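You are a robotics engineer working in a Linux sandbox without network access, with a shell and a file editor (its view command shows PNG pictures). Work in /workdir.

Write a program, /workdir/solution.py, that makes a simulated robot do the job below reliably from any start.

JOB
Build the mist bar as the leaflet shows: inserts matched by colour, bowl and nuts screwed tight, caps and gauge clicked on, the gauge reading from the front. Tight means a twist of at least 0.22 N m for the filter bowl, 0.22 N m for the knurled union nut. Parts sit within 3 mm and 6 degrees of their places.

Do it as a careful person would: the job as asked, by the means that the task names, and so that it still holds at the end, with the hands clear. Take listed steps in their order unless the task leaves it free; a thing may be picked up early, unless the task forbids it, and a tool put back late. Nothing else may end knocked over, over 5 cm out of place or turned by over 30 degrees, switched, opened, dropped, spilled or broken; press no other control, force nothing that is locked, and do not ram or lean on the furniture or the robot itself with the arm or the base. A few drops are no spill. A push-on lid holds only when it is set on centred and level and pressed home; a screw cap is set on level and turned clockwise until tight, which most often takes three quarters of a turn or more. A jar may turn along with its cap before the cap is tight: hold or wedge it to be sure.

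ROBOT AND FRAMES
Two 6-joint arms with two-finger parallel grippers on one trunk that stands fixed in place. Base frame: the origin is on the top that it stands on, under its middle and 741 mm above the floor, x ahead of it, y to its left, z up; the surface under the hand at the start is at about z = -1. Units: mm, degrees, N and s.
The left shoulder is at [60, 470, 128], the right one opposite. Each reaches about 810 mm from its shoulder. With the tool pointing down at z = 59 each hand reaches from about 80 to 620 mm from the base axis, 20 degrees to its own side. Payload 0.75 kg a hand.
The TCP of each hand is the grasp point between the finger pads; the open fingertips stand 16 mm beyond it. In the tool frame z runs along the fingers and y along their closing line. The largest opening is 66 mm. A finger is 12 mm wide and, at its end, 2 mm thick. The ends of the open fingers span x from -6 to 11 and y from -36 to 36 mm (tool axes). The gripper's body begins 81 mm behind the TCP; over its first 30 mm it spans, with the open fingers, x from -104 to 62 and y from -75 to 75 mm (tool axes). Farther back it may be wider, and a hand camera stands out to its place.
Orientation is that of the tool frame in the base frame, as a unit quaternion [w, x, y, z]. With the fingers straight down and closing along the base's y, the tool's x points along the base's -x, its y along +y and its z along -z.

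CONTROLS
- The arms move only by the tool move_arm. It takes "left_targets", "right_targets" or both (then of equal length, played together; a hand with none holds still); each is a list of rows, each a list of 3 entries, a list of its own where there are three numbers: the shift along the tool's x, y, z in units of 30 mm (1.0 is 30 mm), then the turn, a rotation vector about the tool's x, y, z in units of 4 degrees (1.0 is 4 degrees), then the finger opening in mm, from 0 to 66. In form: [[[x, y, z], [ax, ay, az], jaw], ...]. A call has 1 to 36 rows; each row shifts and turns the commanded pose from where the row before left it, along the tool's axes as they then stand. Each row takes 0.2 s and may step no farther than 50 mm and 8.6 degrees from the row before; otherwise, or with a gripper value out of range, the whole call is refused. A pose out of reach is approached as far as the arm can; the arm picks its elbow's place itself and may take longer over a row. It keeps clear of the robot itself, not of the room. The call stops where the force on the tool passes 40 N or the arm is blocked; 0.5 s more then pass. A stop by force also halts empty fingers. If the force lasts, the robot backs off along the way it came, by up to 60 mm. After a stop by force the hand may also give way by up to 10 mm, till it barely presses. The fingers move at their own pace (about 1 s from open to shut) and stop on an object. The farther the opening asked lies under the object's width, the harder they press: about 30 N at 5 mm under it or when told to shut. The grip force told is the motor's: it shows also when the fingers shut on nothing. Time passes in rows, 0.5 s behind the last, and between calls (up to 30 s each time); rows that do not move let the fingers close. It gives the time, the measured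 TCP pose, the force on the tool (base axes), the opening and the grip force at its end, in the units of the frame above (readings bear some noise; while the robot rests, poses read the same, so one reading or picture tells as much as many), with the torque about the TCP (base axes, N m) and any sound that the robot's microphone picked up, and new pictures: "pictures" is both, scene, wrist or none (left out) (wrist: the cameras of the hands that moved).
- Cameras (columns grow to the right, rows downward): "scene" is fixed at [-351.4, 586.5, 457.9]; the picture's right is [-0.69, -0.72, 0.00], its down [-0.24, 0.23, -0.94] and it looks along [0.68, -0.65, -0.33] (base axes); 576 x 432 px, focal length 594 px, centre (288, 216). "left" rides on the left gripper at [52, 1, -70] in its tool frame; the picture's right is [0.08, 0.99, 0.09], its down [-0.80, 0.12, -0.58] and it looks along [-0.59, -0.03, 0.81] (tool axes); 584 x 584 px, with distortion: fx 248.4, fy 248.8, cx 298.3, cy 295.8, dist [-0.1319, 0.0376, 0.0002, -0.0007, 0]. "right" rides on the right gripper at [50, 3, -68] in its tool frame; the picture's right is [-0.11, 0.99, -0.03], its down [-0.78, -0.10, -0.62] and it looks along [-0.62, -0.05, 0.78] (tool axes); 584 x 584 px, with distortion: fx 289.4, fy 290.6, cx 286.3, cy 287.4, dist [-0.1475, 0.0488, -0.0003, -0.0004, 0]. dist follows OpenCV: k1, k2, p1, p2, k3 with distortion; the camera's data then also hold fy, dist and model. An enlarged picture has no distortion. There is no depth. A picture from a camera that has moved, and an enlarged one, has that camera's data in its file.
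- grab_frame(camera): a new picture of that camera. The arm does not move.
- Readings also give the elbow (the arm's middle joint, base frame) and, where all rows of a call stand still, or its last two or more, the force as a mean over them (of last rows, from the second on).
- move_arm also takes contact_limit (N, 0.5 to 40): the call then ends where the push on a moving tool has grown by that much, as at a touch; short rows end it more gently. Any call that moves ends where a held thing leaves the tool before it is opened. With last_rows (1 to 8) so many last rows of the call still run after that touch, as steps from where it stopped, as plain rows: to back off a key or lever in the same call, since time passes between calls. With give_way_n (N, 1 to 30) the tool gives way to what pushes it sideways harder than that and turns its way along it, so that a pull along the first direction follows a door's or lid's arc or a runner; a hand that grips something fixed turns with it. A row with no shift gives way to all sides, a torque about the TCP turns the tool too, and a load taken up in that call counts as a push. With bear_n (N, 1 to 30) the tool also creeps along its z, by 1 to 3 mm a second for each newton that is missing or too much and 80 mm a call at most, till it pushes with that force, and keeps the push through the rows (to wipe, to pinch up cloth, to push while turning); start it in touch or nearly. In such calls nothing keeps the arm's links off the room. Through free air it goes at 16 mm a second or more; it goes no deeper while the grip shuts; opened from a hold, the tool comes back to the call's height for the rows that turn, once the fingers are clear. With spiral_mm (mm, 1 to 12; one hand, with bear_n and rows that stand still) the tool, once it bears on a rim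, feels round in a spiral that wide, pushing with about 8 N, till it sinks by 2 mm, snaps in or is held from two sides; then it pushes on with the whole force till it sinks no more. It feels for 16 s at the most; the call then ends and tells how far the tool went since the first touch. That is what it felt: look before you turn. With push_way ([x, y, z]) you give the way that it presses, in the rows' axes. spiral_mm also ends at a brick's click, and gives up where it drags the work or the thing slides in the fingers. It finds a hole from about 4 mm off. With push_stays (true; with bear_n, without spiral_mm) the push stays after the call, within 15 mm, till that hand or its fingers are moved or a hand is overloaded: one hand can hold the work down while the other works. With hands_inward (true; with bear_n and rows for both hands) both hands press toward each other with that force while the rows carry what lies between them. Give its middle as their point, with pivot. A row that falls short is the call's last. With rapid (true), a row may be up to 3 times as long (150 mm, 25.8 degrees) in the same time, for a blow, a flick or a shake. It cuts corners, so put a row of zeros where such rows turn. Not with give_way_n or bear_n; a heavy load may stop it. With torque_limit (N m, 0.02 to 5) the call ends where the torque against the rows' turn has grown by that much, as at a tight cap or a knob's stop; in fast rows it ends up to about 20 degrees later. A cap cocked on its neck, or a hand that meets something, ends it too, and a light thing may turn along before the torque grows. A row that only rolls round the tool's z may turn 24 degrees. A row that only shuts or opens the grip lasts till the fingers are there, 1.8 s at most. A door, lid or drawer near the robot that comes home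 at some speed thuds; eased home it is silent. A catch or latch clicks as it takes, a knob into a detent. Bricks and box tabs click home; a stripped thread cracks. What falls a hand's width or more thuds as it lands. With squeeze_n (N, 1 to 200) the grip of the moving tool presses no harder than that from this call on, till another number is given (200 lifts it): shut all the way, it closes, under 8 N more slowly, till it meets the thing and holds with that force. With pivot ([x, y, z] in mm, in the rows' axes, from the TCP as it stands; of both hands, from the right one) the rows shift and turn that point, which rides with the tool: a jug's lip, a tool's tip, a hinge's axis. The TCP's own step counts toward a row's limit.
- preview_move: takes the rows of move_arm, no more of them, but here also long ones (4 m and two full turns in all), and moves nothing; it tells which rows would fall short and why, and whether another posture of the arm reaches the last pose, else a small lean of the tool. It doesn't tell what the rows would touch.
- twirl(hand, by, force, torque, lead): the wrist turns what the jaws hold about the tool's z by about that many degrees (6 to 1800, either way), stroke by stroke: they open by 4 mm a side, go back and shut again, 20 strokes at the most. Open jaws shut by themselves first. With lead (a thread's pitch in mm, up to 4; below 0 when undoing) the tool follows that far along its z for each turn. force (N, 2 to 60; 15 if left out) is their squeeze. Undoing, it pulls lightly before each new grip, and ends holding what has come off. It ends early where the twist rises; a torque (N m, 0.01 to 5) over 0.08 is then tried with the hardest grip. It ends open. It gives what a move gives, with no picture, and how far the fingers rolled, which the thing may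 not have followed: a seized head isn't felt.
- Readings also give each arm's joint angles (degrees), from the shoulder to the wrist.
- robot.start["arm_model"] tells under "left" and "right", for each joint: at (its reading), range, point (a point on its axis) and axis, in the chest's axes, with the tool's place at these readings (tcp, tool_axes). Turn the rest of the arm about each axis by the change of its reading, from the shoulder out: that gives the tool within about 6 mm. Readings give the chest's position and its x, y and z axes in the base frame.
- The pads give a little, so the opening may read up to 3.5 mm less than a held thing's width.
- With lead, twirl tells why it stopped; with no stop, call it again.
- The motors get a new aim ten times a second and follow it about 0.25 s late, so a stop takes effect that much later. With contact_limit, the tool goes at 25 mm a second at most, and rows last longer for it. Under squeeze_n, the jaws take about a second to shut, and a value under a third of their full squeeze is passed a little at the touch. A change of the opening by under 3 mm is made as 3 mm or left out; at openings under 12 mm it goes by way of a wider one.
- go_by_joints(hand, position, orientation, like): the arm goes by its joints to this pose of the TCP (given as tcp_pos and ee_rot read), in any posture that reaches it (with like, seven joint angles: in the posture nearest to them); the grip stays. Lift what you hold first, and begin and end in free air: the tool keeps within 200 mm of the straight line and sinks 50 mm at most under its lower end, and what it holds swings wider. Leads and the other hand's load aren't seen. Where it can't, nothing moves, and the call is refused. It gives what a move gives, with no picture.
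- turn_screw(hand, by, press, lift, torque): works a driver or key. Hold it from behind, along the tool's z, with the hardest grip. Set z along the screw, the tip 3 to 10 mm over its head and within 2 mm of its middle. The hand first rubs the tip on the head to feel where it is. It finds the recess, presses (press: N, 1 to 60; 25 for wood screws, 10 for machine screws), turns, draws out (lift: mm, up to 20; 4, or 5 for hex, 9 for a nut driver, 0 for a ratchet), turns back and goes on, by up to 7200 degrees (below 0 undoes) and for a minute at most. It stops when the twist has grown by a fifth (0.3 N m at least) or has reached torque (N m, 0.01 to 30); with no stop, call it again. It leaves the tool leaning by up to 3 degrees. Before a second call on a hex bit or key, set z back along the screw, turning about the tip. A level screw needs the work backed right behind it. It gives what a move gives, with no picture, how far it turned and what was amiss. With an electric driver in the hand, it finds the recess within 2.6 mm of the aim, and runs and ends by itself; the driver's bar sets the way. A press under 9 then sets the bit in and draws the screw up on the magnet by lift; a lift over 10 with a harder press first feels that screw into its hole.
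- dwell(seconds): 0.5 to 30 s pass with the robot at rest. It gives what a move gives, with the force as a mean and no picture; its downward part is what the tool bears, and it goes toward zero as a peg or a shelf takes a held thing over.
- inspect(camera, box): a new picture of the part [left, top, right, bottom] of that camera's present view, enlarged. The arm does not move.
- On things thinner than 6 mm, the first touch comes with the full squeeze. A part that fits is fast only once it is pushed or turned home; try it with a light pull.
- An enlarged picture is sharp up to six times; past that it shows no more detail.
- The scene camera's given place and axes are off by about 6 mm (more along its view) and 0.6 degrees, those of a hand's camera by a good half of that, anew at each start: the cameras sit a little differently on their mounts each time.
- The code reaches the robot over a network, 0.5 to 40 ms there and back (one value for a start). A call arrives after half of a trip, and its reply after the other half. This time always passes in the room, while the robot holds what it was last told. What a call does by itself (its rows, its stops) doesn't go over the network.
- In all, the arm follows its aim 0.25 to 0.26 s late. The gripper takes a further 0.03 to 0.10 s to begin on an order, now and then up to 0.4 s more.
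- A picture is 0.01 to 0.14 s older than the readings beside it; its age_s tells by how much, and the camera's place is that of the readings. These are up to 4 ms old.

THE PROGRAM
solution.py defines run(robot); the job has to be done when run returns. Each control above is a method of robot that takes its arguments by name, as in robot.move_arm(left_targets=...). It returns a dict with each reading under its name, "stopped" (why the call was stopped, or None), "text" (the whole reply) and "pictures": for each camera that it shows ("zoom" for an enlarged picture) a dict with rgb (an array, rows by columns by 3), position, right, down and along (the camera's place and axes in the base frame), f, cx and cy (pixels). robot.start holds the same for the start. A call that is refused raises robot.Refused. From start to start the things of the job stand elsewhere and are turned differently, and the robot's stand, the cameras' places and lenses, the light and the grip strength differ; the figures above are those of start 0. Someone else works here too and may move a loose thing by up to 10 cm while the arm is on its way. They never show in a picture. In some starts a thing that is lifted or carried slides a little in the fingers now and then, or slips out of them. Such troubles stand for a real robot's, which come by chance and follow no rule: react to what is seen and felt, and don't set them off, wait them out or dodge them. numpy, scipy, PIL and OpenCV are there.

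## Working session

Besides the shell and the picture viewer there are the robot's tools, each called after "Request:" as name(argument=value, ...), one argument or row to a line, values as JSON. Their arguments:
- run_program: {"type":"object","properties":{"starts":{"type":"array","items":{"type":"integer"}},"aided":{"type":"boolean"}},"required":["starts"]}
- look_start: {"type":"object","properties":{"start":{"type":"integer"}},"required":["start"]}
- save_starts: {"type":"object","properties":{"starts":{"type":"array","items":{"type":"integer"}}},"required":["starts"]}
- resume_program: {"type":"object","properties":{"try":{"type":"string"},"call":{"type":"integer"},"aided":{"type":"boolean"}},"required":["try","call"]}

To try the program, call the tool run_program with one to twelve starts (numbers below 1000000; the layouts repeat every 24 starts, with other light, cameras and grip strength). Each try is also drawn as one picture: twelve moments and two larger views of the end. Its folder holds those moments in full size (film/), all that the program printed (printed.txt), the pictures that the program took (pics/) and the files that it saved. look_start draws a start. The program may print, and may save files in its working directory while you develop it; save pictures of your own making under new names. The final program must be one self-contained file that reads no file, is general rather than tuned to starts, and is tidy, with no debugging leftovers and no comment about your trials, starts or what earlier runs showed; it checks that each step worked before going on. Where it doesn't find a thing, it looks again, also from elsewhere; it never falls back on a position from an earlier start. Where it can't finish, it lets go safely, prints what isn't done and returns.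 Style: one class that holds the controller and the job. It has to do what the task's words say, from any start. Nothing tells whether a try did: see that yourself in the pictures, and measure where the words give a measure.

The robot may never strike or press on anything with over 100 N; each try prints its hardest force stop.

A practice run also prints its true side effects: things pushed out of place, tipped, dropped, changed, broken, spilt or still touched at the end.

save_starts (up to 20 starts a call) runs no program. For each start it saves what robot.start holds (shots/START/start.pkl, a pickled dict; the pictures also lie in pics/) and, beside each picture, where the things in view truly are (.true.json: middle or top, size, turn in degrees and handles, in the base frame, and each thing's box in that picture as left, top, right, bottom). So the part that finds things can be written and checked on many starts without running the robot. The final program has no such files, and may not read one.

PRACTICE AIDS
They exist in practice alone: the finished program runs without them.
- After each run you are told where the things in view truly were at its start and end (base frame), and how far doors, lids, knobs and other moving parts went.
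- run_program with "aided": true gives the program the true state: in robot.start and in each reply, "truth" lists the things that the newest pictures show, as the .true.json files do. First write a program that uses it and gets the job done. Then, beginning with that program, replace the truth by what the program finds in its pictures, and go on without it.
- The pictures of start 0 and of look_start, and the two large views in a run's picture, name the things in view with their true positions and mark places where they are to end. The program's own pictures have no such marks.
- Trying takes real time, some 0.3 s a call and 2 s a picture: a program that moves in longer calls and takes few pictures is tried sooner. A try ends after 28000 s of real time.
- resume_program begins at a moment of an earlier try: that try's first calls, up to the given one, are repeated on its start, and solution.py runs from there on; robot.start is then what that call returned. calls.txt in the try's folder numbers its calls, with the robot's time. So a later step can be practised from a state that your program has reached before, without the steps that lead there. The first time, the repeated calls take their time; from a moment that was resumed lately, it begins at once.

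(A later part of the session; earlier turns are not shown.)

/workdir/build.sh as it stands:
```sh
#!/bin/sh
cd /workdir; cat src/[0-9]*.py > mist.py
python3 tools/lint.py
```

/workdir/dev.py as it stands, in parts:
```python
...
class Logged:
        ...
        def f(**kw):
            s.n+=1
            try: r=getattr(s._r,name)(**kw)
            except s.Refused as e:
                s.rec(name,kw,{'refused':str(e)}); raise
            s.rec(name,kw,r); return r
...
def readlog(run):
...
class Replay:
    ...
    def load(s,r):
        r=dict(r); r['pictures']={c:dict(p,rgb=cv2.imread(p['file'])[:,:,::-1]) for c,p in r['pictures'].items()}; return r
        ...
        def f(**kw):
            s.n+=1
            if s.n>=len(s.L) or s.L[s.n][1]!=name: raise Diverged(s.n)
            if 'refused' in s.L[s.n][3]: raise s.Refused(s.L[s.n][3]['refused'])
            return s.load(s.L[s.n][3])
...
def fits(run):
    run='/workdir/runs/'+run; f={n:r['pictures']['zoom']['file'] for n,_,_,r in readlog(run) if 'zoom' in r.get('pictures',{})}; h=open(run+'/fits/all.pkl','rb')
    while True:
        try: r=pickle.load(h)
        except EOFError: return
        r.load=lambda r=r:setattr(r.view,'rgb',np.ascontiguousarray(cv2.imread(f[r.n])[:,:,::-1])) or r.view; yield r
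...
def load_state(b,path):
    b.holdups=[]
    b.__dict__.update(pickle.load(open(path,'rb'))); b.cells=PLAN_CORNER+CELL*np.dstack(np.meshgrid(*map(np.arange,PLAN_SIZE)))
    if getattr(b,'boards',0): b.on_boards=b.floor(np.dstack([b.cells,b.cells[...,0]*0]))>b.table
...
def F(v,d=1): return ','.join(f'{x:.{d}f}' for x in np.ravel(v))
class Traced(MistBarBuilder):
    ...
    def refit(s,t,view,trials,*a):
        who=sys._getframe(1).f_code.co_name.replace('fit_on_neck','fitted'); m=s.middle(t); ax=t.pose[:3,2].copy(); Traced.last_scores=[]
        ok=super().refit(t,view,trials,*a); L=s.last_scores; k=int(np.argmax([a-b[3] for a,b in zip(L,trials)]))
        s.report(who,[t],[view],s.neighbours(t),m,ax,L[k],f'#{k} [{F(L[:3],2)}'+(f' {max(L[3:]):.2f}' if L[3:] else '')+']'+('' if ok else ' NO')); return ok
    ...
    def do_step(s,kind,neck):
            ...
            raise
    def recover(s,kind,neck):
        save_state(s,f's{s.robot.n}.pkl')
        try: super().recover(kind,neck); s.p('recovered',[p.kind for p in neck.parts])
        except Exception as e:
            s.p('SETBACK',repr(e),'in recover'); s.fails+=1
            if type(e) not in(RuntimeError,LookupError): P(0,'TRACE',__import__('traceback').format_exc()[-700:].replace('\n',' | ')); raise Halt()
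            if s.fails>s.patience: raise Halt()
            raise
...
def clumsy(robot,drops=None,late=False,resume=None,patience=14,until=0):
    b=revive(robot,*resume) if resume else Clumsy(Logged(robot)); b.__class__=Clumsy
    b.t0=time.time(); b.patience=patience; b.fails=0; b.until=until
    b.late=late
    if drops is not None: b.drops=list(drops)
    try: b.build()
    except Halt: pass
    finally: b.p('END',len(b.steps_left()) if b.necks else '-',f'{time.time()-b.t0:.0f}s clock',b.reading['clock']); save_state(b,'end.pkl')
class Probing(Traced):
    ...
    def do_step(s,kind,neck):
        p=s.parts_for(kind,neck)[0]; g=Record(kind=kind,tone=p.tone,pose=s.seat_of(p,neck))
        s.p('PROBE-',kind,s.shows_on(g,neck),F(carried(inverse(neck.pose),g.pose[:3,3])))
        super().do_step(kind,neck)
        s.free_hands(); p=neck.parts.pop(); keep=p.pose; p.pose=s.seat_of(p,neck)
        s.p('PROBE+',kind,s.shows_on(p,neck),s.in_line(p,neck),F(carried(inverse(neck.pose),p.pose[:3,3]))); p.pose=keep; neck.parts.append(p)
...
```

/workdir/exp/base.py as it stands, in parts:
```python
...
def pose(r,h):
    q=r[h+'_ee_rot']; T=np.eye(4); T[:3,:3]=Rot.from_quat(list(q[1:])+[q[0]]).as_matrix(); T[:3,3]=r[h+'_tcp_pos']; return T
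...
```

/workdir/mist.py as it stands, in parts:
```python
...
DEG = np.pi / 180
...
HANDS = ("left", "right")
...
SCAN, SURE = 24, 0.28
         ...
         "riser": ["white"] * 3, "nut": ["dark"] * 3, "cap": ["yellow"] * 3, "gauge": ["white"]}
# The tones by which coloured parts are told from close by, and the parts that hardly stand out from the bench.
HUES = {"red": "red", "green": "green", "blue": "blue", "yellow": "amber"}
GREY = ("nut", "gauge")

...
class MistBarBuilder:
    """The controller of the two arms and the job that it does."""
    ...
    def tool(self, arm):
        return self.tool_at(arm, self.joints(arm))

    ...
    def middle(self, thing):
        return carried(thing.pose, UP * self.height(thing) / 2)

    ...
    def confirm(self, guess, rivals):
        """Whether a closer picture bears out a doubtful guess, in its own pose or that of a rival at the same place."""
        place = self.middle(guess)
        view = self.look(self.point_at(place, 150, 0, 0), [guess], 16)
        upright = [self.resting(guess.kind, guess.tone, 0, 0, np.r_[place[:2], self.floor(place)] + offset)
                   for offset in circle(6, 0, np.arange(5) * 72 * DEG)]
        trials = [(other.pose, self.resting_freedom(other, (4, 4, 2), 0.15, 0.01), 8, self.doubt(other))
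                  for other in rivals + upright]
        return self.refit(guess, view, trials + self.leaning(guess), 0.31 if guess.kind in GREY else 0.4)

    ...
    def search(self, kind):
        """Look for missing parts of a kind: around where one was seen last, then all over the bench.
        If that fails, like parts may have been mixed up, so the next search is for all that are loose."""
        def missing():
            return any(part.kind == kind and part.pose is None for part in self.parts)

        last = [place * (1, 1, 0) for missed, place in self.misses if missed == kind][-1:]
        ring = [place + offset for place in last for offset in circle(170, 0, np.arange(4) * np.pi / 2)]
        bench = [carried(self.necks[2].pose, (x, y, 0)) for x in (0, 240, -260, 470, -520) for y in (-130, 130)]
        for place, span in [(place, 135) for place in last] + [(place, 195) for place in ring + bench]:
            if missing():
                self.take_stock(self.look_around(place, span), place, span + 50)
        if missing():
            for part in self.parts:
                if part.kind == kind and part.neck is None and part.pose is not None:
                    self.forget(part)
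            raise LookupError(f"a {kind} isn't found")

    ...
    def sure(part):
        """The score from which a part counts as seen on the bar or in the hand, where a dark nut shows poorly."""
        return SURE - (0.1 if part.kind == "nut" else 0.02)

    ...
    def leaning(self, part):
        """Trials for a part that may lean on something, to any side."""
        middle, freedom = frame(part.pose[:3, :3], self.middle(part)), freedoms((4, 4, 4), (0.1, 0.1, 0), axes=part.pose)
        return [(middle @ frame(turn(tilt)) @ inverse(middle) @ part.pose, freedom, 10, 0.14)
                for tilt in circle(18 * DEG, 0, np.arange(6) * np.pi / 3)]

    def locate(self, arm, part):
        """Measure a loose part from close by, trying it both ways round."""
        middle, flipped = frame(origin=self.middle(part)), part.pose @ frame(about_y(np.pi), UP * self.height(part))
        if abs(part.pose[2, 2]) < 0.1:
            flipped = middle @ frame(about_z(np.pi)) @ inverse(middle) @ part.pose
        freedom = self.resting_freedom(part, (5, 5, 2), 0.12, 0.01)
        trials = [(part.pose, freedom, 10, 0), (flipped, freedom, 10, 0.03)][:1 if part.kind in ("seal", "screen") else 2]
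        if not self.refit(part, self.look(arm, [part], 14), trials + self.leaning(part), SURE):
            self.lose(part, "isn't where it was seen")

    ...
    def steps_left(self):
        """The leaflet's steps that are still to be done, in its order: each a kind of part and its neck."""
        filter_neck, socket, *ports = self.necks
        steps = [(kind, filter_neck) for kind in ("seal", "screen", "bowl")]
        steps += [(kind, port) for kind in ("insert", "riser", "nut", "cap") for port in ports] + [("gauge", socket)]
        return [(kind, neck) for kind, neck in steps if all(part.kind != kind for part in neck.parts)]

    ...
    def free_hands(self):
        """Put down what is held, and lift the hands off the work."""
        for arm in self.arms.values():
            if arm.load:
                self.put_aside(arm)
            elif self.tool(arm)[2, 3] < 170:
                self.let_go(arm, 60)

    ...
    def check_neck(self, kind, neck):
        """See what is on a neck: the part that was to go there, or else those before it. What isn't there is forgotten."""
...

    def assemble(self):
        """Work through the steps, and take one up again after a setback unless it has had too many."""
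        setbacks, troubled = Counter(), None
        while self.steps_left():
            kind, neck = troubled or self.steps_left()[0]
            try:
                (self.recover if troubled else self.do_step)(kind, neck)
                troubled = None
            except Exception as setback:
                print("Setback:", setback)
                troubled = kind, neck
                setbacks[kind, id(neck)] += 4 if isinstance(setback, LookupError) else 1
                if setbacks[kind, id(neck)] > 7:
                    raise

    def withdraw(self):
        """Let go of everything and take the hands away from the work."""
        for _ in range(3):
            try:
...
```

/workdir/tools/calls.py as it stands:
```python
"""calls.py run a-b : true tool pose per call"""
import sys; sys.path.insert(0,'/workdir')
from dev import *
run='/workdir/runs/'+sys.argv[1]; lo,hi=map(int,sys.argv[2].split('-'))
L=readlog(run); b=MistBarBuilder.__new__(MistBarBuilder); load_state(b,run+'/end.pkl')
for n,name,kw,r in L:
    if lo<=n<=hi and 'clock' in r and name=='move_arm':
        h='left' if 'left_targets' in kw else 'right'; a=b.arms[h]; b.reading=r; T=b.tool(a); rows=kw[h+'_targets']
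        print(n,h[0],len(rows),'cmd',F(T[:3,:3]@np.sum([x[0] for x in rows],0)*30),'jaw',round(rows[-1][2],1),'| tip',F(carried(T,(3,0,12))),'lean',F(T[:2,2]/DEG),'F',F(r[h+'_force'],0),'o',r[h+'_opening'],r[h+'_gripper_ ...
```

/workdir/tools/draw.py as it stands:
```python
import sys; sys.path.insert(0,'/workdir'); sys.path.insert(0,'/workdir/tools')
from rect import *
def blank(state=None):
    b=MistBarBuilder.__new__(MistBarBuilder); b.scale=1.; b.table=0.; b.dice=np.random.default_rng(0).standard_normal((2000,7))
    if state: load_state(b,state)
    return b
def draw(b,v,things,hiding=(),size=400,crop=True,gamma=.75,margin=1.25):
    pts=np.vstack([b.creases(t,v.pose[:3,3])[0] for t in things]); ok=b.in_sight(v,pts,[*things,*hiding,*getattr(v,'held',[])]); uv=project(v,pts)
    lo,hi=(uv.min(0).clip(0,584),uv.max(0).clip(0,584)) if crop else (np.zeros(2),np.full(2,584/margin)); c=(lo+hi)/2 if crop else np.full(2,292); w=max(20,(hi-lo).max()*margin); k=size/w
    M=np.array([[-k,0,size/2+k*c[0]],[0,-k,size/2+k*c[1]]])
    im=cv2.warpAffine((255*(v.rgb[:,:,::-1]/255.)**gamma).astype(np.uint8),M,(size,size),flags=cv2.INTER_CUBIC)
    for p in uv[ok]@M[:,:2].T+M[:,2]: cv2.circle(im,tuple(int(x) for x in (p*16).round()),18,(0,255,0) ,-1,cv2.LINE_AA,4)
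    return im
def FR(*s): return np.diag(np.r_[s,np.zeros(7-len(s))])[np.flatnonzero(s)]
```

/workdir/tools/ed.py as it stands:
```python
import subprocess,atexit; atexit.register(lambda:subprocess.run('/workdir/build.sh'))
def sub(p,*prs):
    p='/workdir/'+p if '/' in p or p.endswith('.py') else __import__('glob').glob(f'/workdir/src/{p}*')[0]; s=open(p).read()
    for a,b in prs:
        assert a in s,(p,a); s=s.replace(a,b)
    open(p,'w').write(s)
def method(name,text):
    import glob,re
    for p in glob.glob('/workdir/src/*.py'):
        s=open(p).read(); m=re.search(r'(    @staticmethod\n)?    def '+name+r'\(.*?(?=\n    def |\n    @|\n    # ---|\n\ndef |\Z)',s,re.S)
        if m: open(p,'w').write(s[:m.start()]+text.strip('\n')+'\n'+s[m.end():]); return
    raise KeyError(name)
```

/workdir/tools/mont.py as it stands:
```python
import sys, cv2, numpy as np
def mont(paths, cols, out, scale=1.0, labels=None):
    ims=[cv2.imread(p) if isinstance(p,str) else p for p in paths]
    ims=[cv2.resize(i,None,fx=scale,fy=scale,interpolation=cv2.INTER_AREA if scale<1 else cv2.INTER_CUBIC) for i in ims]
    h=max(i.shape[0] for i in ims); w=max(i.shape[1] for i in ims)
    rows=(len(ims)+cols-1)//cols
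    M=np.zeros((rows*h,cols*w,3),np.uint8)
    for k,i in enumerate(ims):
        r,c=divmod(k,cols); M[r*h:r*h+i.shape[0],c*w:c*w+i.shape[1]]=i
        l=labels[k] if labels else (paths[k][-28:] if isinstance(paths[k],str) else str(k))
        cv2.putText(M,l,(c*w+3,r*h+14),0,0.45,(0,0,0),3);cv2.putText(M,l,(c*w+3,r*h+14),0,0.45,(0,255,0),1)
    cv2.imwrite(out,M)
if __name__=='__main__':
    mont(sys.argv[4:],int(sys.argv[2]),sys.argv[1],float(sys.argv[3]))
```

```bash
cd /workdir && python3 - <<'E'
import sys,re; sys.path.insert(0,'tools')
from ed import *
sub('07',('''and the parts that hardly stand out from the bench.''','''and the parts for which other things are easily taken.'''),('GREY = ("nut", "gauge")','PLAIN = ("screen", "riser", "cap")'))
sub('60',('0.31 if guess.kind in GREY else 0.4','0.4 if guess.kind in PLAIN else 0.31'))
E
cat > tools/t_loc.py <<'E'
"""t_loc.py run n...: redo locate offline on a logged view"""
import sys; sys.path.insert(0,'/workdir'); sys.path.insert(0,'/workdir/tools')
from dev import *
from draw import draw
from mont import mont
run=sys.argv[1]; b=MistBarBuilder.__new__(MistBarBuilder); load_state(b,f'/workdir/runs/{run}/end.pkl'); ims=[];lab=[]
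for r in fits(run):
    if str(r.n) in sys.argv[2:]:
        v=r.load(); t=r.things[0]; b.look=lambda *a:v; b.neighbours=lambda t:r.hiding; log=[]
        def fit(T,*a,f=MistBarBuilder.fit):
            s=f(b,T,*a); log.append((s,T[0])); return s
        b.fit=fit
        try: b.locate(None,t)
        except RuntimeError: pass
        print(r.n,' | '.join(f'{s:.2f} {F(b.middle(g),0)} t{np.arccos(g.pose[2,2])/DEG:.0f} y{np.arctan2(*g.pose[1::-1,2])/DEG:.0f}' for s,g in log))
        for k in(0,int(np.argmax([s for s,_ in log]))): ims.append(draw(b,v,[log[k][1]],[],size=320,margin=1.5)); lab.append(f'{r.n} #{k}')
mont(ims,4,'/workdir/viz/m.png',1,lab)
E
python3 tools/t_loc.py 070_start127 815 817; grep "^803\|^805" runs/070_start127/out.txt; python3 tools/calls.py 070_start127 810-812 | cut -c1-120
```

```text
815 0.31 296,-100,12 t99 y113 | 0.30 296,-100,11 t84 y-67 | 0.42 295,-98,15 t90 y111 | 0.19 297,-102,12 t106 y114 | 0.21 297,-103,13 t109 y115 | 0.19 297,-103,13 t109 y114 | 0.40 295,-98,14 t90 y111 | 0.43 295,-99,12 t91 y111
817 0.28 296,-97,16 t89 y112 | 0.25 296,-95,13 t99 y-67 | 0.28 295,-97,16 t88 y112 | 0.15 298,-97,5 t97 y111 | 0.02 300,-102,5 t115 y107 | 0.25 296,-97,16 t89 y112 | 0.23 296,-93,7 t86 y112 | 0.27 296,-96,13 t89 y112
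803   grip nut 0.45 d -0.5,-0.5,0.7 r 0.1,0.3 at 256.8,21.5,63.4 #0 [0.45,0.45,0.44]
805   grip nut 0.35 d 0.1,-0.0,-0.5 r 0.0,-0.3 at 298.5,-105.2,48.4 #0 [0.35,0.35,0.35]
810 r 3 cmd 0.9,3.5,13.6 jaw 0.0 | tip 295.7,-95.7,14.9 lean -14.5,37.9 F 0,1,-3 o 30.4 33.6  
811 r 3 cmd 0.0,0.0,0.0 jaw 39.4 | tip 295.2,-95.7,15.2 lean -14.7,37.9 F -4,-2,-2 o 39.4 0.1  
812 r 10 cmd -0.3,3.1,59.9 jaw 39.4 | tip 295.7,-94.1,66.1 lean -14.7,38.0 F -1,0,-5 o 39.4 0.0  
```

View /workdir/viz/m.png

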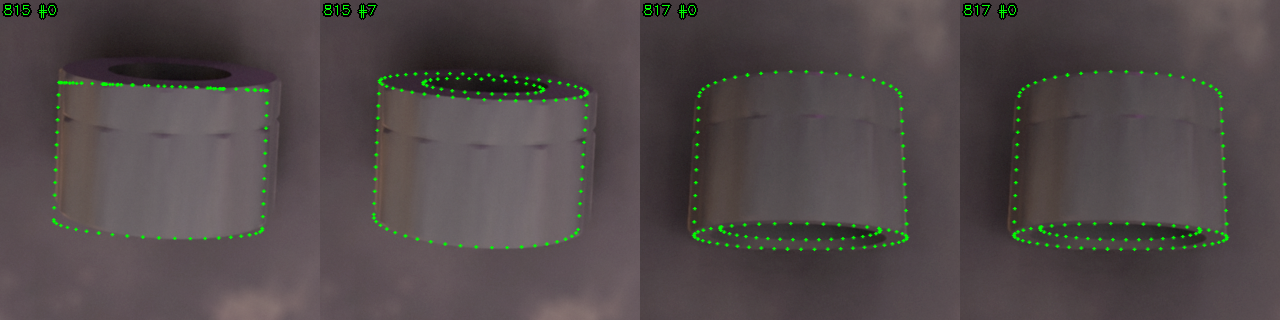

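```bash
cd /workdir && grep -h "locate.* NO$" runs/0[4-7]*/out.txt | awk '{print $3,$12,$13}' | sort | tr '\n' ' ' | cut -c1-1500; echo; awk '/DROP nut/{c++} c>=1' runs/070_start126/out.txt | grep "DROP\|confirm\|stock.*t[0-9]" | awk '{print $1,$2,$4,$5,$7,$10,$NF}' | head -20 | tr '\n' ';'
```

```text
bowl [0.02,0.02,0.02 0.03] bowl [0.03,0.02,0.03 0.03] cap [0.01,0.02,0.02 0.03] gauge [0.01,0.01,0.01 0.01] gauge [0.01,0.01,0.01 0.01] gauge [0.03,0.02,0.03 0.04] nut [0.03,0.03,0.05 0.06] nut [0.04,0.03,0.00 0.04] nut [0.04,0.04,0.07 0.08] nut [0.05,0.05,0.03 0.29] nut [0.05,0.05,0.06 0.08] nut [0.05,0.06,0.07 0.06] nut [0.07,0.07,0.07 0.10] nut [0.25,0.13,0.20 0.27] screen [0.02,0.02,0.02 0.01] screen [0.20,0.28,0.23 0.40] screen [0.22,0.26,0.26 0.27] screen [0.22,0.33,0.30 0.22] screen [0.23,0.19,0.23 0.30] screen [0.25,0.27,0.20 0.36] screen [0.26,0.12,0.27 0.28] screen [0.26,0.24,0.30 0.31] 

662 ! nut 287,35,170   287,35,170;681 confirm 0.40 d r 310.0,89.2,12.6 NO;684 confirm 0.01 d r 331.0,-134.7,0.1 NO;686 confirm 0.01 d r 311.7,-134.6,18.4 NO;701 confirm 0.59 d r 366.3,297.7,5.6 0.33];701 stock missing [] 360,305,4  t98'];716 confirm 0.04 d r 772.5,348.3,11.3 NO;724 confirm 0.53 d r 168.8,393.2,4.2 0.53];724 stock missing [] 175,386,5  t85'];743 confirm 0.18 d r 321.4,342.5,-2.8 NO;749 stock missing [] -40,586,6  t103'];791 confirm 0.06 d r -67.1,176.4,16.9 NO;800 confirm 0.02 d r 337.0,-101.5,-2.5 NO;802 confirm 0.02 d r 266.1,-165.3,7.2 NO;809 stock missing [] 207,-114,0  t90'];826 confirm 0.01 d r 331.4,-133.6,1.2 NO;828 confirm 0.02 d r 278.3,-164.5,3.4 NO;850 confirm 0.01 d r 336.3,-69.3,9.2 NO;866 confirm 0.01 d r 334.8,-97.6,-0.2 NO;868 confirm 0.39 d r 266.9,-166.5,12.2 0.39];
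```

```bash
cd /workdir && python3 - <<'E'
import sys,re; sys.path.insert(0,'tools')
from ed import *
sub('80',('trials + self.leaning(part), SURE):','trials + self.leaning(part), self.sure(part)):'))
sub('60',('''f"a {kind} isn't found"''','''f"the {kind} isn't found"'''))
method('recover','''
    def recover(self, kind, neck, lost):
        """Make a fresh start after a setback. A part that isn't found on the bench may have fallen onto any neck."""
        near = any(np.linalg.norm((self.tool(arm) - neck.pose)[:2, 3]) < 60 for arm in self.arms.values())
        self.free_hands()
        for needed, other in self.steps_left():
            if needed == kind and (lost or near and other is neck):
                self.check_neck(kind, other)
''')
method('assemble','''
    def assemble(self):
        """Work through the steps, and take one up again after a setback unless it has had too many."""
        setbacks, trouble = Counter(), None
        while self.steps_left():
            try:
                if trouble:
                    self.recover(*trouble)
                trouble, (kind, neck) = None, self.steps_left()[0]
                self.do_step(kind, neck)
            except Exception as setback:
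                print("Setback:", setback)
                lost = isinstance(setback, LookupError)
                trouble = kind, neck, lost
                setbacks[kind, id(neck)] += 4 if lost else 1
                if setbacks[kind, id(neck)] > 9:
                    raise
''')
sub('dev.py',('def recover(s,kind,neck):','def recover(s,kind,neck,lost):'),('super().recover(kind,neck);','super().recover(kind,neck,lost);'))
E
grep -n "DROP nut" runs/070_start12[67]/out.txt; ls runs/070_start126/*.pkl runs/070_start127/s[78]*.pkl runs/070_start128/s3*.pkl| xargs -n1 basename | tr '\n' ' '
cat > solution.py <<'E'
import sys; sys.path.insert(0,'/workdir')
from dev import *
def run(robot): clumsy(robot,['insert','insert','riser','nut','nut','nut','cap','cap'],late=True,patience=24)
E
```

```text
runs/070_start126/out.txt:225:662   ! DROP nut 287,35,170
runs/070_start126/out.txt:307:878   ! DROP nut 275,44,169
runs/070_start127/out.txt:221:690   ! DROP nut 169,34,190
runs/070_start127/out.txt:259:778   ! DROP nut 202,30,176
end.pkl log.pkl s119.pkl s133.pkl s144.pkl s152.pkl s211.pkl s220.pkl s222.pkl s285.pkl s320.pkl s332.pkl s341.pkl s402.pkl s432.pkl s464.pkl s478.pkl s479.pkl s490.pkl s500.pkl s588.pkl s61.pkl s621.pkl s653.pkl s662.pkl s673.pkl s701.pkl s702.pkl s728.pkl s729.pkl s753.pkl s754.pkl s809.pkl s817.pkl s878.pkl s889.pkl s91.pkl s915.pkl s916.pkl s99.pkl s700.pkl s711.pkl s712.pkl s778.pkl s786.pkl s817.pkl s818.pkl s824.pkl s872.pkl s883.pkl s885.pkl s893.pkl s894.pkl s308.pkl s319.pkl s328.pkl 
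```

```bash
cd /workdir && cat >> dev.py <<'E'
def which(robot,cases):
    def gap(c):
        r=[x[3] for x in readlog('/workdir/runs/'+c[0]) if x[0]<=c[1] and 'left_tcp_pos' in x[3]][-1]; s=robot.start if 'left_tcp_pos' in robot.start else robot.dwell(seconds=.5)
        return sum(np.linalg.norm(np.subtract(r[h+'_tcp_pos'],s[h+'_tcp_pos'])) for h in HANDS)
    return min(cases,key=gap)
E
cat > solution.py <<'E'
import sys; sys.path.insert(0,'/workdir')
from dev import *
def run(robot):
    c=which(robot,[('070_start128',328,12),('070_start127',818,5),('070_start126',889,6)]); clumsy(robot,[],resume=c[:2],until=c[2],patience=5)
E
```

```text
(no output)
```

Request:
resume_program(
  try="070_start127",
  call=818,
)

```text
start 127: the program ran to its end; ended at 1985 s after 314 calls; force stops 0; side effects: the hand isn't clear of mb nut2; picture: runs/071_start127/film.png
truly, at the start (base frame, mm): filter seal middle [232.0, 440.0, 23.0], turned -88.0 degrees; flow insert middle [62.0, -212.0, 23.0], turned -56.0 degrees; riser tube middle [387.0, -180.0, 33.0], turned 7.0 degrees; riser tube middle [319.0, -6.0, 33.0], turned -87.0 degrees; flow insert middle [90.0, -160.0, 23.0], turned -146.0 degrees; filter bowl middle [317.0, 418.0, 32.0], turned 92.0 degrees; pressure gauge middle [331.0, 281.0, 18.0], turned 14.0 degrees; knurled union nut middle [238.0, -158.0, 19.0], turned 111.0 degrees; mist cap middle [111.0, -251.0, 19.0], turned 80.0 degrees; leaflet middle [541.0, -31.0, 133.0], turned -94.0 degrees; outlet parts board middle [163.0, -200.0, 9.0], turned -119.0 degrees; filter parts board middle [273.0, 400.0, 14.0], turned -91.0 degrees
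truly, at the end (base frame, mm): filter seal middle [190.0, 190.0, 52.0], turned -126.0 degrees; riser tube middle [186.0, 2.0, 98.0], turned 38.0 degrees; riser tube middle [188.0, 63.0, 98.0], turned -115.0 degrees; flow insert middle [186.0, -58.0, 64.0], turned -159.0 degrees; riser tube middle [186.0, -58.0, 98.0], turned -145.0 degrees; filter bowl middle [191.0, 190.0, 92.0], turned -57.0 degrees; pressure gauge middle [331.0, 281.0, 18.0], turned 14.0 degrees; knurled union nut middle [188.0, 63.0, 69.0], turned -64.0 degrees; mist cap middle [164.0, -147.0, 19.0], turned 2.0 degrees; knurled union nut middle [186.0, -207.0, 19.0], turned 158.0 degrees; mist cap middle [128.0, -189.0, 19.0], turned -56.0 degrees; knurled union nut middle [187.0, 2.0, 69.0], turned -80.0 degrees; mist cap middle [111.0, -251.0, 19.0], turned 80.0 degrees; outlet parts board middle [163.0, -200.0, 9.0], turned -119.0 degrees; filter parts board middle [275.0, 402.0, 14.0], turned -91.0 degrees; leaflet middle [541.0, -31.0, 133.0], turned -94.0 degrees
Setback: the nut isn't found
```

Request:
resume_program(
  try="070_start128",
  call=328,
)

```text
start 128: the program ran to its end; ended at 662 s after 68 calls; force stops 0; side effects: none; picture: runs/072_start128/film.png
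truly, at the start (base frame, mm): filter seal middle [299.0, 279.0, 22.0], turned -73.0 degrees; filter screen middle [22.0, 155.0, 28.0], turned -39.0 degrees; flow insert middle [171.0, -364.0, 22.0], turned 145.0 degrees; riser tube middle [384.0, 32.0, 33.0], turned -137.0 degrees; flow insert middle [135.0, -251.0, 22.0], turned -126.0 degrees; riser tube middle [100.0, -89.0, 33.0], turned 147.0 degrees; flow insert middle [162.0, -304.0, 22.0], turned 117.0 degrees; riser tube middle [394.0, -327.0, 33.0], turned -133.0 degrees; filter bowl middle [440.0, 415.0, 22.0], turned 109.0 degrees; pressure gauge middle [388.0, 201.0, 35.0], turned 74.0 degrees; knurled union nut middle [281.0, -233.0, 17.0], turned 166.0 degrees; mist cap middle [199.0, -237.0, 18.0], turned -116.0 degrees; knurled union nut middle [267.0, -290.0, 17.0], turned -74.0 degrees; mist cap middle [225.0, -294.0, 18.0], turned -27.0 degrees; knurled union nut middle [280.0, -349.0, 17.0], turned -82.0 degrees; mist cap middle [218.0, -360.0, 18.0], turned -26.0 degrees
truly, at the end (base frame, mm): filter seal middle [235.0, 171.0, 52.0], turned -140.0 degrees; flow insert middle [224.0, 38.0, 64.0], turned -51.0 degrees; riser tube middle [384.0, 32.0, 33.0], turned -137.0 degrees; flow insert middle [135.0, -251.0, 22.0], turned -126.0 degrees; riser tube middle [100.0, -89.0, 33.0], turned 147.0 degrees; flow insert middle [162.0, -303.0, 22.0], turned 117.0 degrees; riser tube middle [394.0, -327.0, 33.0], turned -133.0 degrees; filter bowl middle [235.0, 170.0, 94.0], turned -159.0 degrees; pressure gauge middle [387.0, 202.0, 35.0], turned 74.0 degrees; knurled union nut middle [281.0, -233.0, 17.0], turned 166.0 degrees; mist cap middle [199.0, -237.0, 18.0], turned -116.0 degrees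; knurled union nut middle [267.0, -289.0, 17.0], turned -74.0 degrees; mist cap middle [225.0, -293.0, 18.0], turned -27.0 degrees; knurled union nut middle [280.0, -348.0, 17.0], turned -82.0 degrees; mist cap middle [218.0, -360.0, 18.0], turned -26.0 degrees; filter parts board middle [344.0, 242.0, 12.0], turned -87.0 degrees
```

```bash
cd /workdir && grep "confirm\|stock\|SETB\|plan" runs/071_start127/out.txt | awk '{ if ($2=="confirm") print $1,"c",$4,$10,$NF; else print }' | sed "s/stock 1 missing \['nut'\] \[\]/-/" | cut -c1-110 | tr '\n' ';'; grep -n "def tone_map" -B14 -A16 src/60_search.py | cut -c1-150
```

```text
826 c 0.05 161.1,-77.0,14.7 NO;828 c 0.34 299.1,-106.0,14.3 NO;828 -;836 c 0.29 299.4,-106.7,13.9 NO;836 -;846 c 0.26 292.1,-88.5,13.5 NO;848 c 0.04 155.0,-70.5,23.2 NO;848 -;856 c 0.12 152.9,-95.0,15.9 NO;858 c 0.08 193.2,-94.8,21.8 NO;858 -;866 c 0.19 152.9,-363.4,4.5 NO;866 -;876 c 0.02 216.2,-122.4,14.6 NO;876 -;886 c 0.03 294.6,-96.1,13.8 NO;886 -;894 c 0.08 181.0,-114.0,23.5 NO;896 c 0.02 272.4,-103.8,-0.8 NO;896 -;902 -;909 -;917 c 0.18 313.5,363.1,6.8 NO;917 -;926 -;932 -;939 -;947 c 0.17 314.5,361.9,9.3 NO;947 -;947 SETBACK LookupError("the nut isn't found");981 c 0.36 288.4,-87.4,12.8 NO;984 c 0.02 233.6,69.5,-10.3 NO;987 c 0.16 142.5,-90.1,14.5 NO;989 c 0.09 176.5,-90.8,12.2 NO;989 stock 3 missing ['nut', 'nut', 'nut'] [];997 c 0.29 299.5,-107.2,14.7 NO;997 stock 3 missing ['nut', 'nut', 'nut'] [];1007 c 0.43 292.4,-87.7,15.2 0.43];1007 stock 3 missing ['nut', 'nut'] ['nut 296,-97,15 t90'];1016 c 0.02 241.5,44.7,24.3 NO;1019 c 0.12 202.5,-99.9,13.8 NO;1021 c 0.12 168.1,-81.5,24.9 NO;1021 stock 2 missing ['nut', 'nut'] [];1027 stock 2 missing [] ['nut 185,-207,19 t0', 'nut 162,-276,18 t0'];1027   plan right -38 296,24,-1 13s;1029   plan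 right 48 296,24,-1 11s;1048   plan left 0  0s;1087   plan right 0  0s;11-    def lay_out(self, views):
12-        """Put views on the plan, leaving out the fingers, the far room and the known fixtures."""
13-        for view in views:
14-            rows, columns = view.rgb.shape[:2]
15-            steep = rays(view, np.dstack(np.meshgrid(np.linspace(0, columns, 60), np.linspace(0, rows, 60))))[..., 2]
16-            view.open = self.free_mask(view) * (cv2.resize(steep, (columns, rows)) < -0.45)
17-            for points in self.fixtures:
18-                points = points[carried(inverse(view.pose), points)[:, 2] > 20]
19-                if len(points):
20-                    cv2.fillConvexPoly(view.open, cv2.convexHull(project(view, points).astype(np.int32)), 0)
21-            blur = 0.4 * CELL * view.focal / (view.pose[2, 3] - self.table)
22-            view.plan = self.on_plan(view, cv2.GaussianBlur(view.rgb, (0, 0), blur))
23-            view.covers, view.tones = self.on_plan(view, view.open * 255), {}
24-
25:    def tone_map(self, views, tone, height, unseen=0.0):
26-        """For each cell at a height over the bench, how far the views agree that it has a tone."""
27-        total = np.zeros(PLAN_SIZE[::-1] + (2,), np.float32) + np.float32([90 * unseen, 90])
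28-        for view in views:
29-            if tone not in view.tones:
30-                view.tones[tone] = (tone_of(tone, view.plan) * view.covers).astype(np.uint8)
31-            part = height / (view.pose[2, 3] - self.table)
32-            lift = np.c_[np.eye(2) * (1 - part), (view.pose[:2, 3] - PLAN_CORNER) / CELL * part]
33-            weight = np.float32(view.focal / (view.pose[2, 3] - self.table)) ** 2
34-            total += cv2.warpAffine(cv2.merge([view.tones[tone], view.covers]), lift, PLAN_SIZE) * weight
35-        return total[..., 0] / total[..., 1]
36-
37-    def cell_place(self, row, column, height=0.0):
38-        return np.r_[PLAN_CORNER + CELL * np.array([column, row]), self.table + height]
39-
40-    def best_views(self, views, place, count=4):
41-        """The views that show a place largest."""
```

```bash
cd /workdir && python3 - <<'E'
import sys,re; sys.path.insert(0,'tools')
from ed import *
sub('60',('''        return self.refit(guess, view, trials + self.leaning(guess), 0.4 if guess.kind in PLAIN else 0.31)''',
'''        least = self.sure(guess) + (0.14 if guess.kind in PLAIN else 0.02)
        return self.refit(guess, view, trials + self.leaning(guess), least)'''))
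sub('80',('counts as seen on the bar or in the hand, where a dark nut shows poorly.','counts as seen from close by; a dark nut shows poorly.'))
E
cat > solution.py <<'E'
import sys; sys.path.insert(0,'/workdir')
from dev import *
def run(robot): clumsy(robot,['seal','screen','insert','insert','riser','nut','nut','cap','cap','gauge'],late=True,patience=24)
E
```

```text
(no output)
```

Request:
run_program(
  starts=[130,131,132,133],
)

```text
start 130: the program ran to its end; ended at 2491 s after 1489 calls; force stops 0; side effects: none; picture: runs/073_start130/film.png
truly, at the start (base frame, mm): filter seal middle [300.0, 444.0, 21.0], turned -105.0 degrees; filter screen middle [338.0, 53.0, 27.0], turned 40.0 degrees; flow insert middle [107.0, -219.0, 21.0], turned 19.0 degrees; riser tube middle [366.0, -265.0, 32.0], turned 112.0 degrees; flow insert middle [129.0, -101.0, 21.0], turned -176.0 degrees; riser tube middle [412.0, -157.0, 32.0], turned 96.0 degrees; flow insert middle [118.0, -160.0, 21.0], turned -35.0 degrees; riser tube middle [428.0, 87.0, 32.0], turned 67.0 degrees; filter bowl middle [389.0, 557.0, 21.0], turned 72.0 degrees; pressure gauge middle [369.0, 347.0, 26.0], turned 170.0 degrees; knurled union nut middle [237.0, -133.0, 17.0], turned -32.0 degrees; mist cap middle [206.0, -97.0, 18.0], turned 13.0 degrees; knurled union nut middle [241.0, -188.0, 17.0], turned -92.0 degrees; mist cap middle [159.0, -177.0, 18.0], turned -18.0 degrees; knurled union nut middle [226.0, -244.0, 17.0], turned 20.0 degrees; mist cap middle [165.0, -228.0, 18.0], turned 144.0 degrees
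truly, at the end (base frame, mm): filter seal middle [244.0, 194.0, 51.0], turned -173.0 degrees; filter screen middle [243.0, 194.0, 77.0], turned -95.0 degrees; riser tube middle [265.0, -60.0, 98.0], turned 146.0 degrees; riser tube middle [260.0, 3.0, 98.0], turned 126.0 degrees; riser tube middle [254.0, 64.0, 98.0], turned 73.0 degrees; filter bowl middle [243.0, 194.0, 91.0], turned -107.0 degrees; pressure gauge middle [370.0, 349.0, 26.0], turned 170.0 degrees; knurled union nut middle [254.0, 64.0, 67.0], turned 43.0 degrees; mist cap middle [206.0, -101.0, 18.0], turned 14.0 degrees; knurled union nut middle [265.0, -59.0, 67.0], turned -94.0 degrees; mist cap middle [54.0, -14.0, 8.0], turned 70.0 degrees; knurled union nut middle [260.0, 2.0, 67.0], turned 40.0 degrees; mist cap middle [166.0, -229.0, 18.0], turned 144.0 degrees; filter parts board middle [344.0, 407.0, 12.0], turned -88.0 degrees
Setback: the seal slipped out of the fingers
Setback: the seal isn't felt between the fingers
Setback: the screen slipped out of the fingers
Setback: the insert slipped out of the fingers
Setback: the insert can't be taken where it was seen
Setback: the insert can't be taken where it was seen
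Setback: the insert can't be taken where it was seen
Setback: the insert slipped out of the fingers
Setback: the riser slipped out of the fingers
Setback: the nut slipped out of the fingers
Setback: the nut slipped out of the fingers
Setback: the cap slipped out of the fingers
Setback: the cap can't be taken where it was seen
Setback: the cap can't be taken where it was seen
Setback: the cap can't be taken where it was seen
Setback: the cap isn't found
Setback: the cap isn't found
Given up: the cap isn't found. Not fitted: cap, cap, cap, gauge.

start 131: the program ran to its end; ended at 2074 s after 1325 calls; force stops 0; side effects: none; picture: runs/073_start131/film.png
truly, at the start (base frame, mm): filter seal middle [112.0, -290.0, 18.0], turned -67.0 degrees; flow insert middle [590.0, 179.0, 18.0], turned -178.0 degrees; riser tube middle [369.0, 490.0, 30.0], turned 118.0 degrees; flow insert middle [516.0, 105.0, 18.0], turned 97.0 degrees; riser tube middle [295.0, 55.0, 30.0], turned -102.0 degrees; flow insert middle [553.0, 154.0, 18.0], turned 132.0 degrees; riser tube middle [201.0, 150.0, 30.0], turned -131.0 degrees; filter bowl middle [43.0, -248.0, 35.0], turned -47.0 degrees; pressure gauge middle [86.0, -174.0, 32.0], turned 47.0 degrees; knurled union nut middle [423.0, 181.0, 14.0], turned 107.0 degrees; mist cap middle [483.0, 142.0, 15.0], turned -22.0 degrees; knurled union nut middle [476.0, 215.0, 14.0], turned -19.0 degrees; mist cap middle [512.0, 196.0, 15.0], turned -106.0 degrees; knurled union nut middle [489.0, 264.0, 14.0], turned -11.0 degrees; mist cap middle [544.0, 239.0, 15.0], turned 145.0 degrees; outlet parts board middle [484.0, 206.0, 5.0], turned 53.0 degrees
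truly, at the end (base frame, mm): filter seal middle [137.0, -37.0, 49.0], turned 56.0 degrees; flow insert middle [222.0, 65.0, 61.0], turned -2.0 degrees; riser tube middle [302.0, 161.0, 97.0], turned 52.0 degrees; riser tube middle [222.0, 65.0, 97.0], turned 122.0 degrees; flow insert middle [303.0, 162.0, 61.0], turned 116.0 degrees; riser tube middle [262.0, 114.0, 97.0], turned -143.0 degrees; filter bowl middle [137.0, -38.0, 89.0], turned -62.0 degrees; pressure gauge middle [181.0, 16.0, 66.0], turned 50.0 degrees; knurled union nut middle [222.0, 64.0, 65.0], turned -55.0 degrees; mist cap middle [222.0, 65.0, 133.0], turned 153.0 degrees; knurled union nut middle [262.0, 113.0, 65.0], turned -26.0 degrees; mist cap middle [262.0, 114.0, 133.0], turned -131.0 degrees; knurled union nut middle [302.0, 162.0, 65.0], turned -74.0 degrees; mist cap middle [302.0, 161.0, 133.0], turned 112.0 degrees
Setback: the seal slipped out of the fingers
Setback: the screen slipped out of the fingers
Setback: the insert slipped out of the fingers
Setback: the insert isn't where it was seen
Setback: the insert slipped out of the fingers
Setback: the left hand is held up on its way
Setback: the riser slipped out of the fingers
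Setback: the nut slipped out of the fingers
Setback: the nut slipped out of the fingers
Setback: the cap slipped out of the fingers
Setback: the cap slipped out of the fingers
Setback: the cap isn't where it was seen
Setback: the gauge slipped out of the fingers
The mist bar is built.

start 132: the program ran to its end; ended at 2676 s after 1423 calls; force stops 0; side effects: none; picture: runs/073_start132/film.png
truly, at the start (base frame, mm): filter seal middle [126.0, -321.0, 15.0], turned -64.0 degrees; filter screen middle [-91.0, -267.0, 21.0], turned -97.0 degrees; flow insert middle [307.0, 195.0, 15.0], turned 94.0 degrees; riser tube middle [246.0, -44.0, 26.0], turned -113.0 degrees; flow insert middle [260.0, 95.0, 15.0], turned 168.0 degrees; riser tube middle [79.0, 35.0, 26.0], turned -121.0 degrees; flow insert middle [305.0, 159.0, 15.0], turned -42.0 degrees; riser tube middle [88.0, 244.0, 26.0], turned 121.0 degrees; filter bowl middle [76.0, -271.0, 25.0], turned 51.0 degrees; pressure gauge middle [19.0, -168.0, 10.0], turned -90.0 degrees; knurled union nut middle [175.0, 144.0, 11.0], turned 160.0 degrees; mist cap middle [225.0, 117.0, 12.0], turned 2.0 degrees; knurled union nut middle [210.0, 206.0, 11.0], turned 66.0 degrees; mist cap middle [258.0, 185.0, 12.0], turned 118.0 degrees; knurled union nut middle [217.0, 266.0, 11.0], turned -34.0 degrees; mist cap middle [282.0, 242.0, 12.0], turned -34.0 degrees
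truly, at the end (base frame, mm): filter seal middle [92.0, -162.0, 45.0], turned -128.0 degrees; flow insert middle [122.0, -39.0, 56.0], turned 27.0 degrees; riser tube middle [137.0, 21.0, 91.0], turned -95.0 degrees; flow insert middle [137.0, 20.0, 56.0], turned 148.0 degrees; riser tube middle [122.0, -38.0, 91.0], turned 175.0 degrees; flow insert middle [151.0, 79.0, 56.0], turned -72.0 degrees; riser tube middle [152.0, 78.0, 91.0], turned 121.0 degrees; filter bowl middle [92.0, -162.0, 83.0], turned 72.0 degrees; pressure gauge middle [108.0, -98.0, 61.0], turned 75.0 degrees; knurled union nut middle [151.0, 79.0, 59.0], turned 57.0 degrees; mist cap middle [122.0, -38.0, 125.0], turned 135.0 degrees; knurled union nut middle [122.0, -39.0, 59.0], turned 140.0 degrees; mist cap middle [137.0, 21.0, 125.0], turned 60.0 degrees; knurled union nut middle [137.0, 20.0, 59.0], turned -69.0 degrees; mist cap middle [152.0, 78.0, 127.0], turned -3.0 degrees; outlet parts board middle [228.0, 191.0, 2.0], turned 67.0 degrees
Setback: the right hand is held up on its way
Setback: the seal slipped out of the fingers
Setback: the screen slipped out of the fingers
Setback: the screen can't be brought into a good grip
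Setback: the insert slipped out of the fingers
Setback: the insert can't be taken where it was seen
Setback: the insert can't be taken where it was seen
Setback: the insert can't be taken where it was seen
Setback: the insert slipped out of the fingers
Setback: the riser slipped out of the fingers
Setback: the riser doesn't sit between the fingers as planned
Setback: the nut slipped out of the fingers
Setback: the nut slipped out of the fingers
Setback: the nut isn't where it was seen
Setback: the cap slipped out of the fingers
Setback: the cap can't be taken where it was seen
Setback: the cap can't be taken where it was seen
Setback: the cap can't be taken where it was seen
Setback: the cap can't be taken where it was seen
Setback: the cap slipped out of the fingers
Setback: the gauge slipped out of the fingers
The mist bar is built.

start 133: the program ran to its end; ended at 777 s after 435 calls; force stops 0; side effects: none; picture: runs/073_start133/film.png
truly, at the start (base frame, mm): filter seal middle [296.0, 354.0, 16.0], turned -20.0 degrees; filter screen middle [163.0, 111.0, 4.0], turned -96.0 degrees; flow insert middle [81.0, -279.0, 16.0], turned 92.0 degrees; riser tube middle [362.0, -220.0, 28.0], turned 95.0 degrees; flow insert middle [116.0, -160.0, 16.0], turned 159.0 degrees; riser tube middle [417.0, -174.0, 28.0], turned -123.0 degrees; flow insert middle [99.0, -220.0, 16.0], turned 0.0 degrees; riser tube middle [104.0, -305.0, 11.0], turned 159.0 degrees; filter bowl middle [384.0, 463.0, 16.0], turned 75.0 degrees; pressure gauge middle [334.0, 240.0, 30.0], turned -97.0 degrees; knurled union nut middle [234.0, -206.0, 12.0], turned -31.0 degrees; mist cap middle [171.0, -163.0, 13.0], turned -81.0 degrees; knurled union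 nut middle [217.0, -265.0, 12.0], turned -45.0 degrees; mist cap middle [145.0, -234.0, 13.0], turned 15.0 degrees; knurled union nut middle [205.0, -316.0, 12.0], turned -29.0 degrees; mist cap middle [157.0, -290.0, 13.0], turned 93.0 degrees
truly, at the end (base frame, mm): filter seal middle [318.0, 212.0, 26.0], turned -24.0 degrees; filter screen middle [163.0, 111.0, 4.0], turned -96.0 degrees; flow insert middle [81.0, -279.0, 16.0], turned 92.0 degrees; riser tube middle [362.0, -220.0, 28.0], turned 95.0 degrees; flow insert middle [116.0, -160.0, 16.0], turned 159.0 degrees; riser tube middle [417.0, -174.0, 28.0], turned -123.0 degrees; flow insert middle [99.0, -220.0, 16.0], turned 0.0 degrees; riser tube middle [104.0, -305.0, 11.0], turned 159.0 degrees; filter bowl middle [391.0, 141.0, 22.0], turned -81.0 degrees; pressure gauge middle [334.0, 240.0, 30.0], turned -97.0 degrees; knurled union nut middle [234.0, -206.0, 12.0], turned -31.0 degrees; mist cap middle [171.0, -163.0, 13.0], turned -81.0 degrees; knurled union nut middle [217.0, -265.0, 12.0], turned -45.0 degrees; mist cap middle [145.0, -234.0, 13.0], turned 15.0 degrees; knurled union nut middle [205.0, -316.0, 12.0], turned -29.0 degrees; mist cap middle [157.0, -290.0, 13.0], turned 93.0 degrees
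Setback: the seal slipped out of the fingers
Setback: the seal isn't found
Setback: the seal isn't found
Setback: the seal isn't found
Given up: the seal isn't found. Not fitted: seal, screen, bowl, insert, insert, insert, riser, riser, riser, nut, nut, nut, cap, cap, cap, gauge.
```

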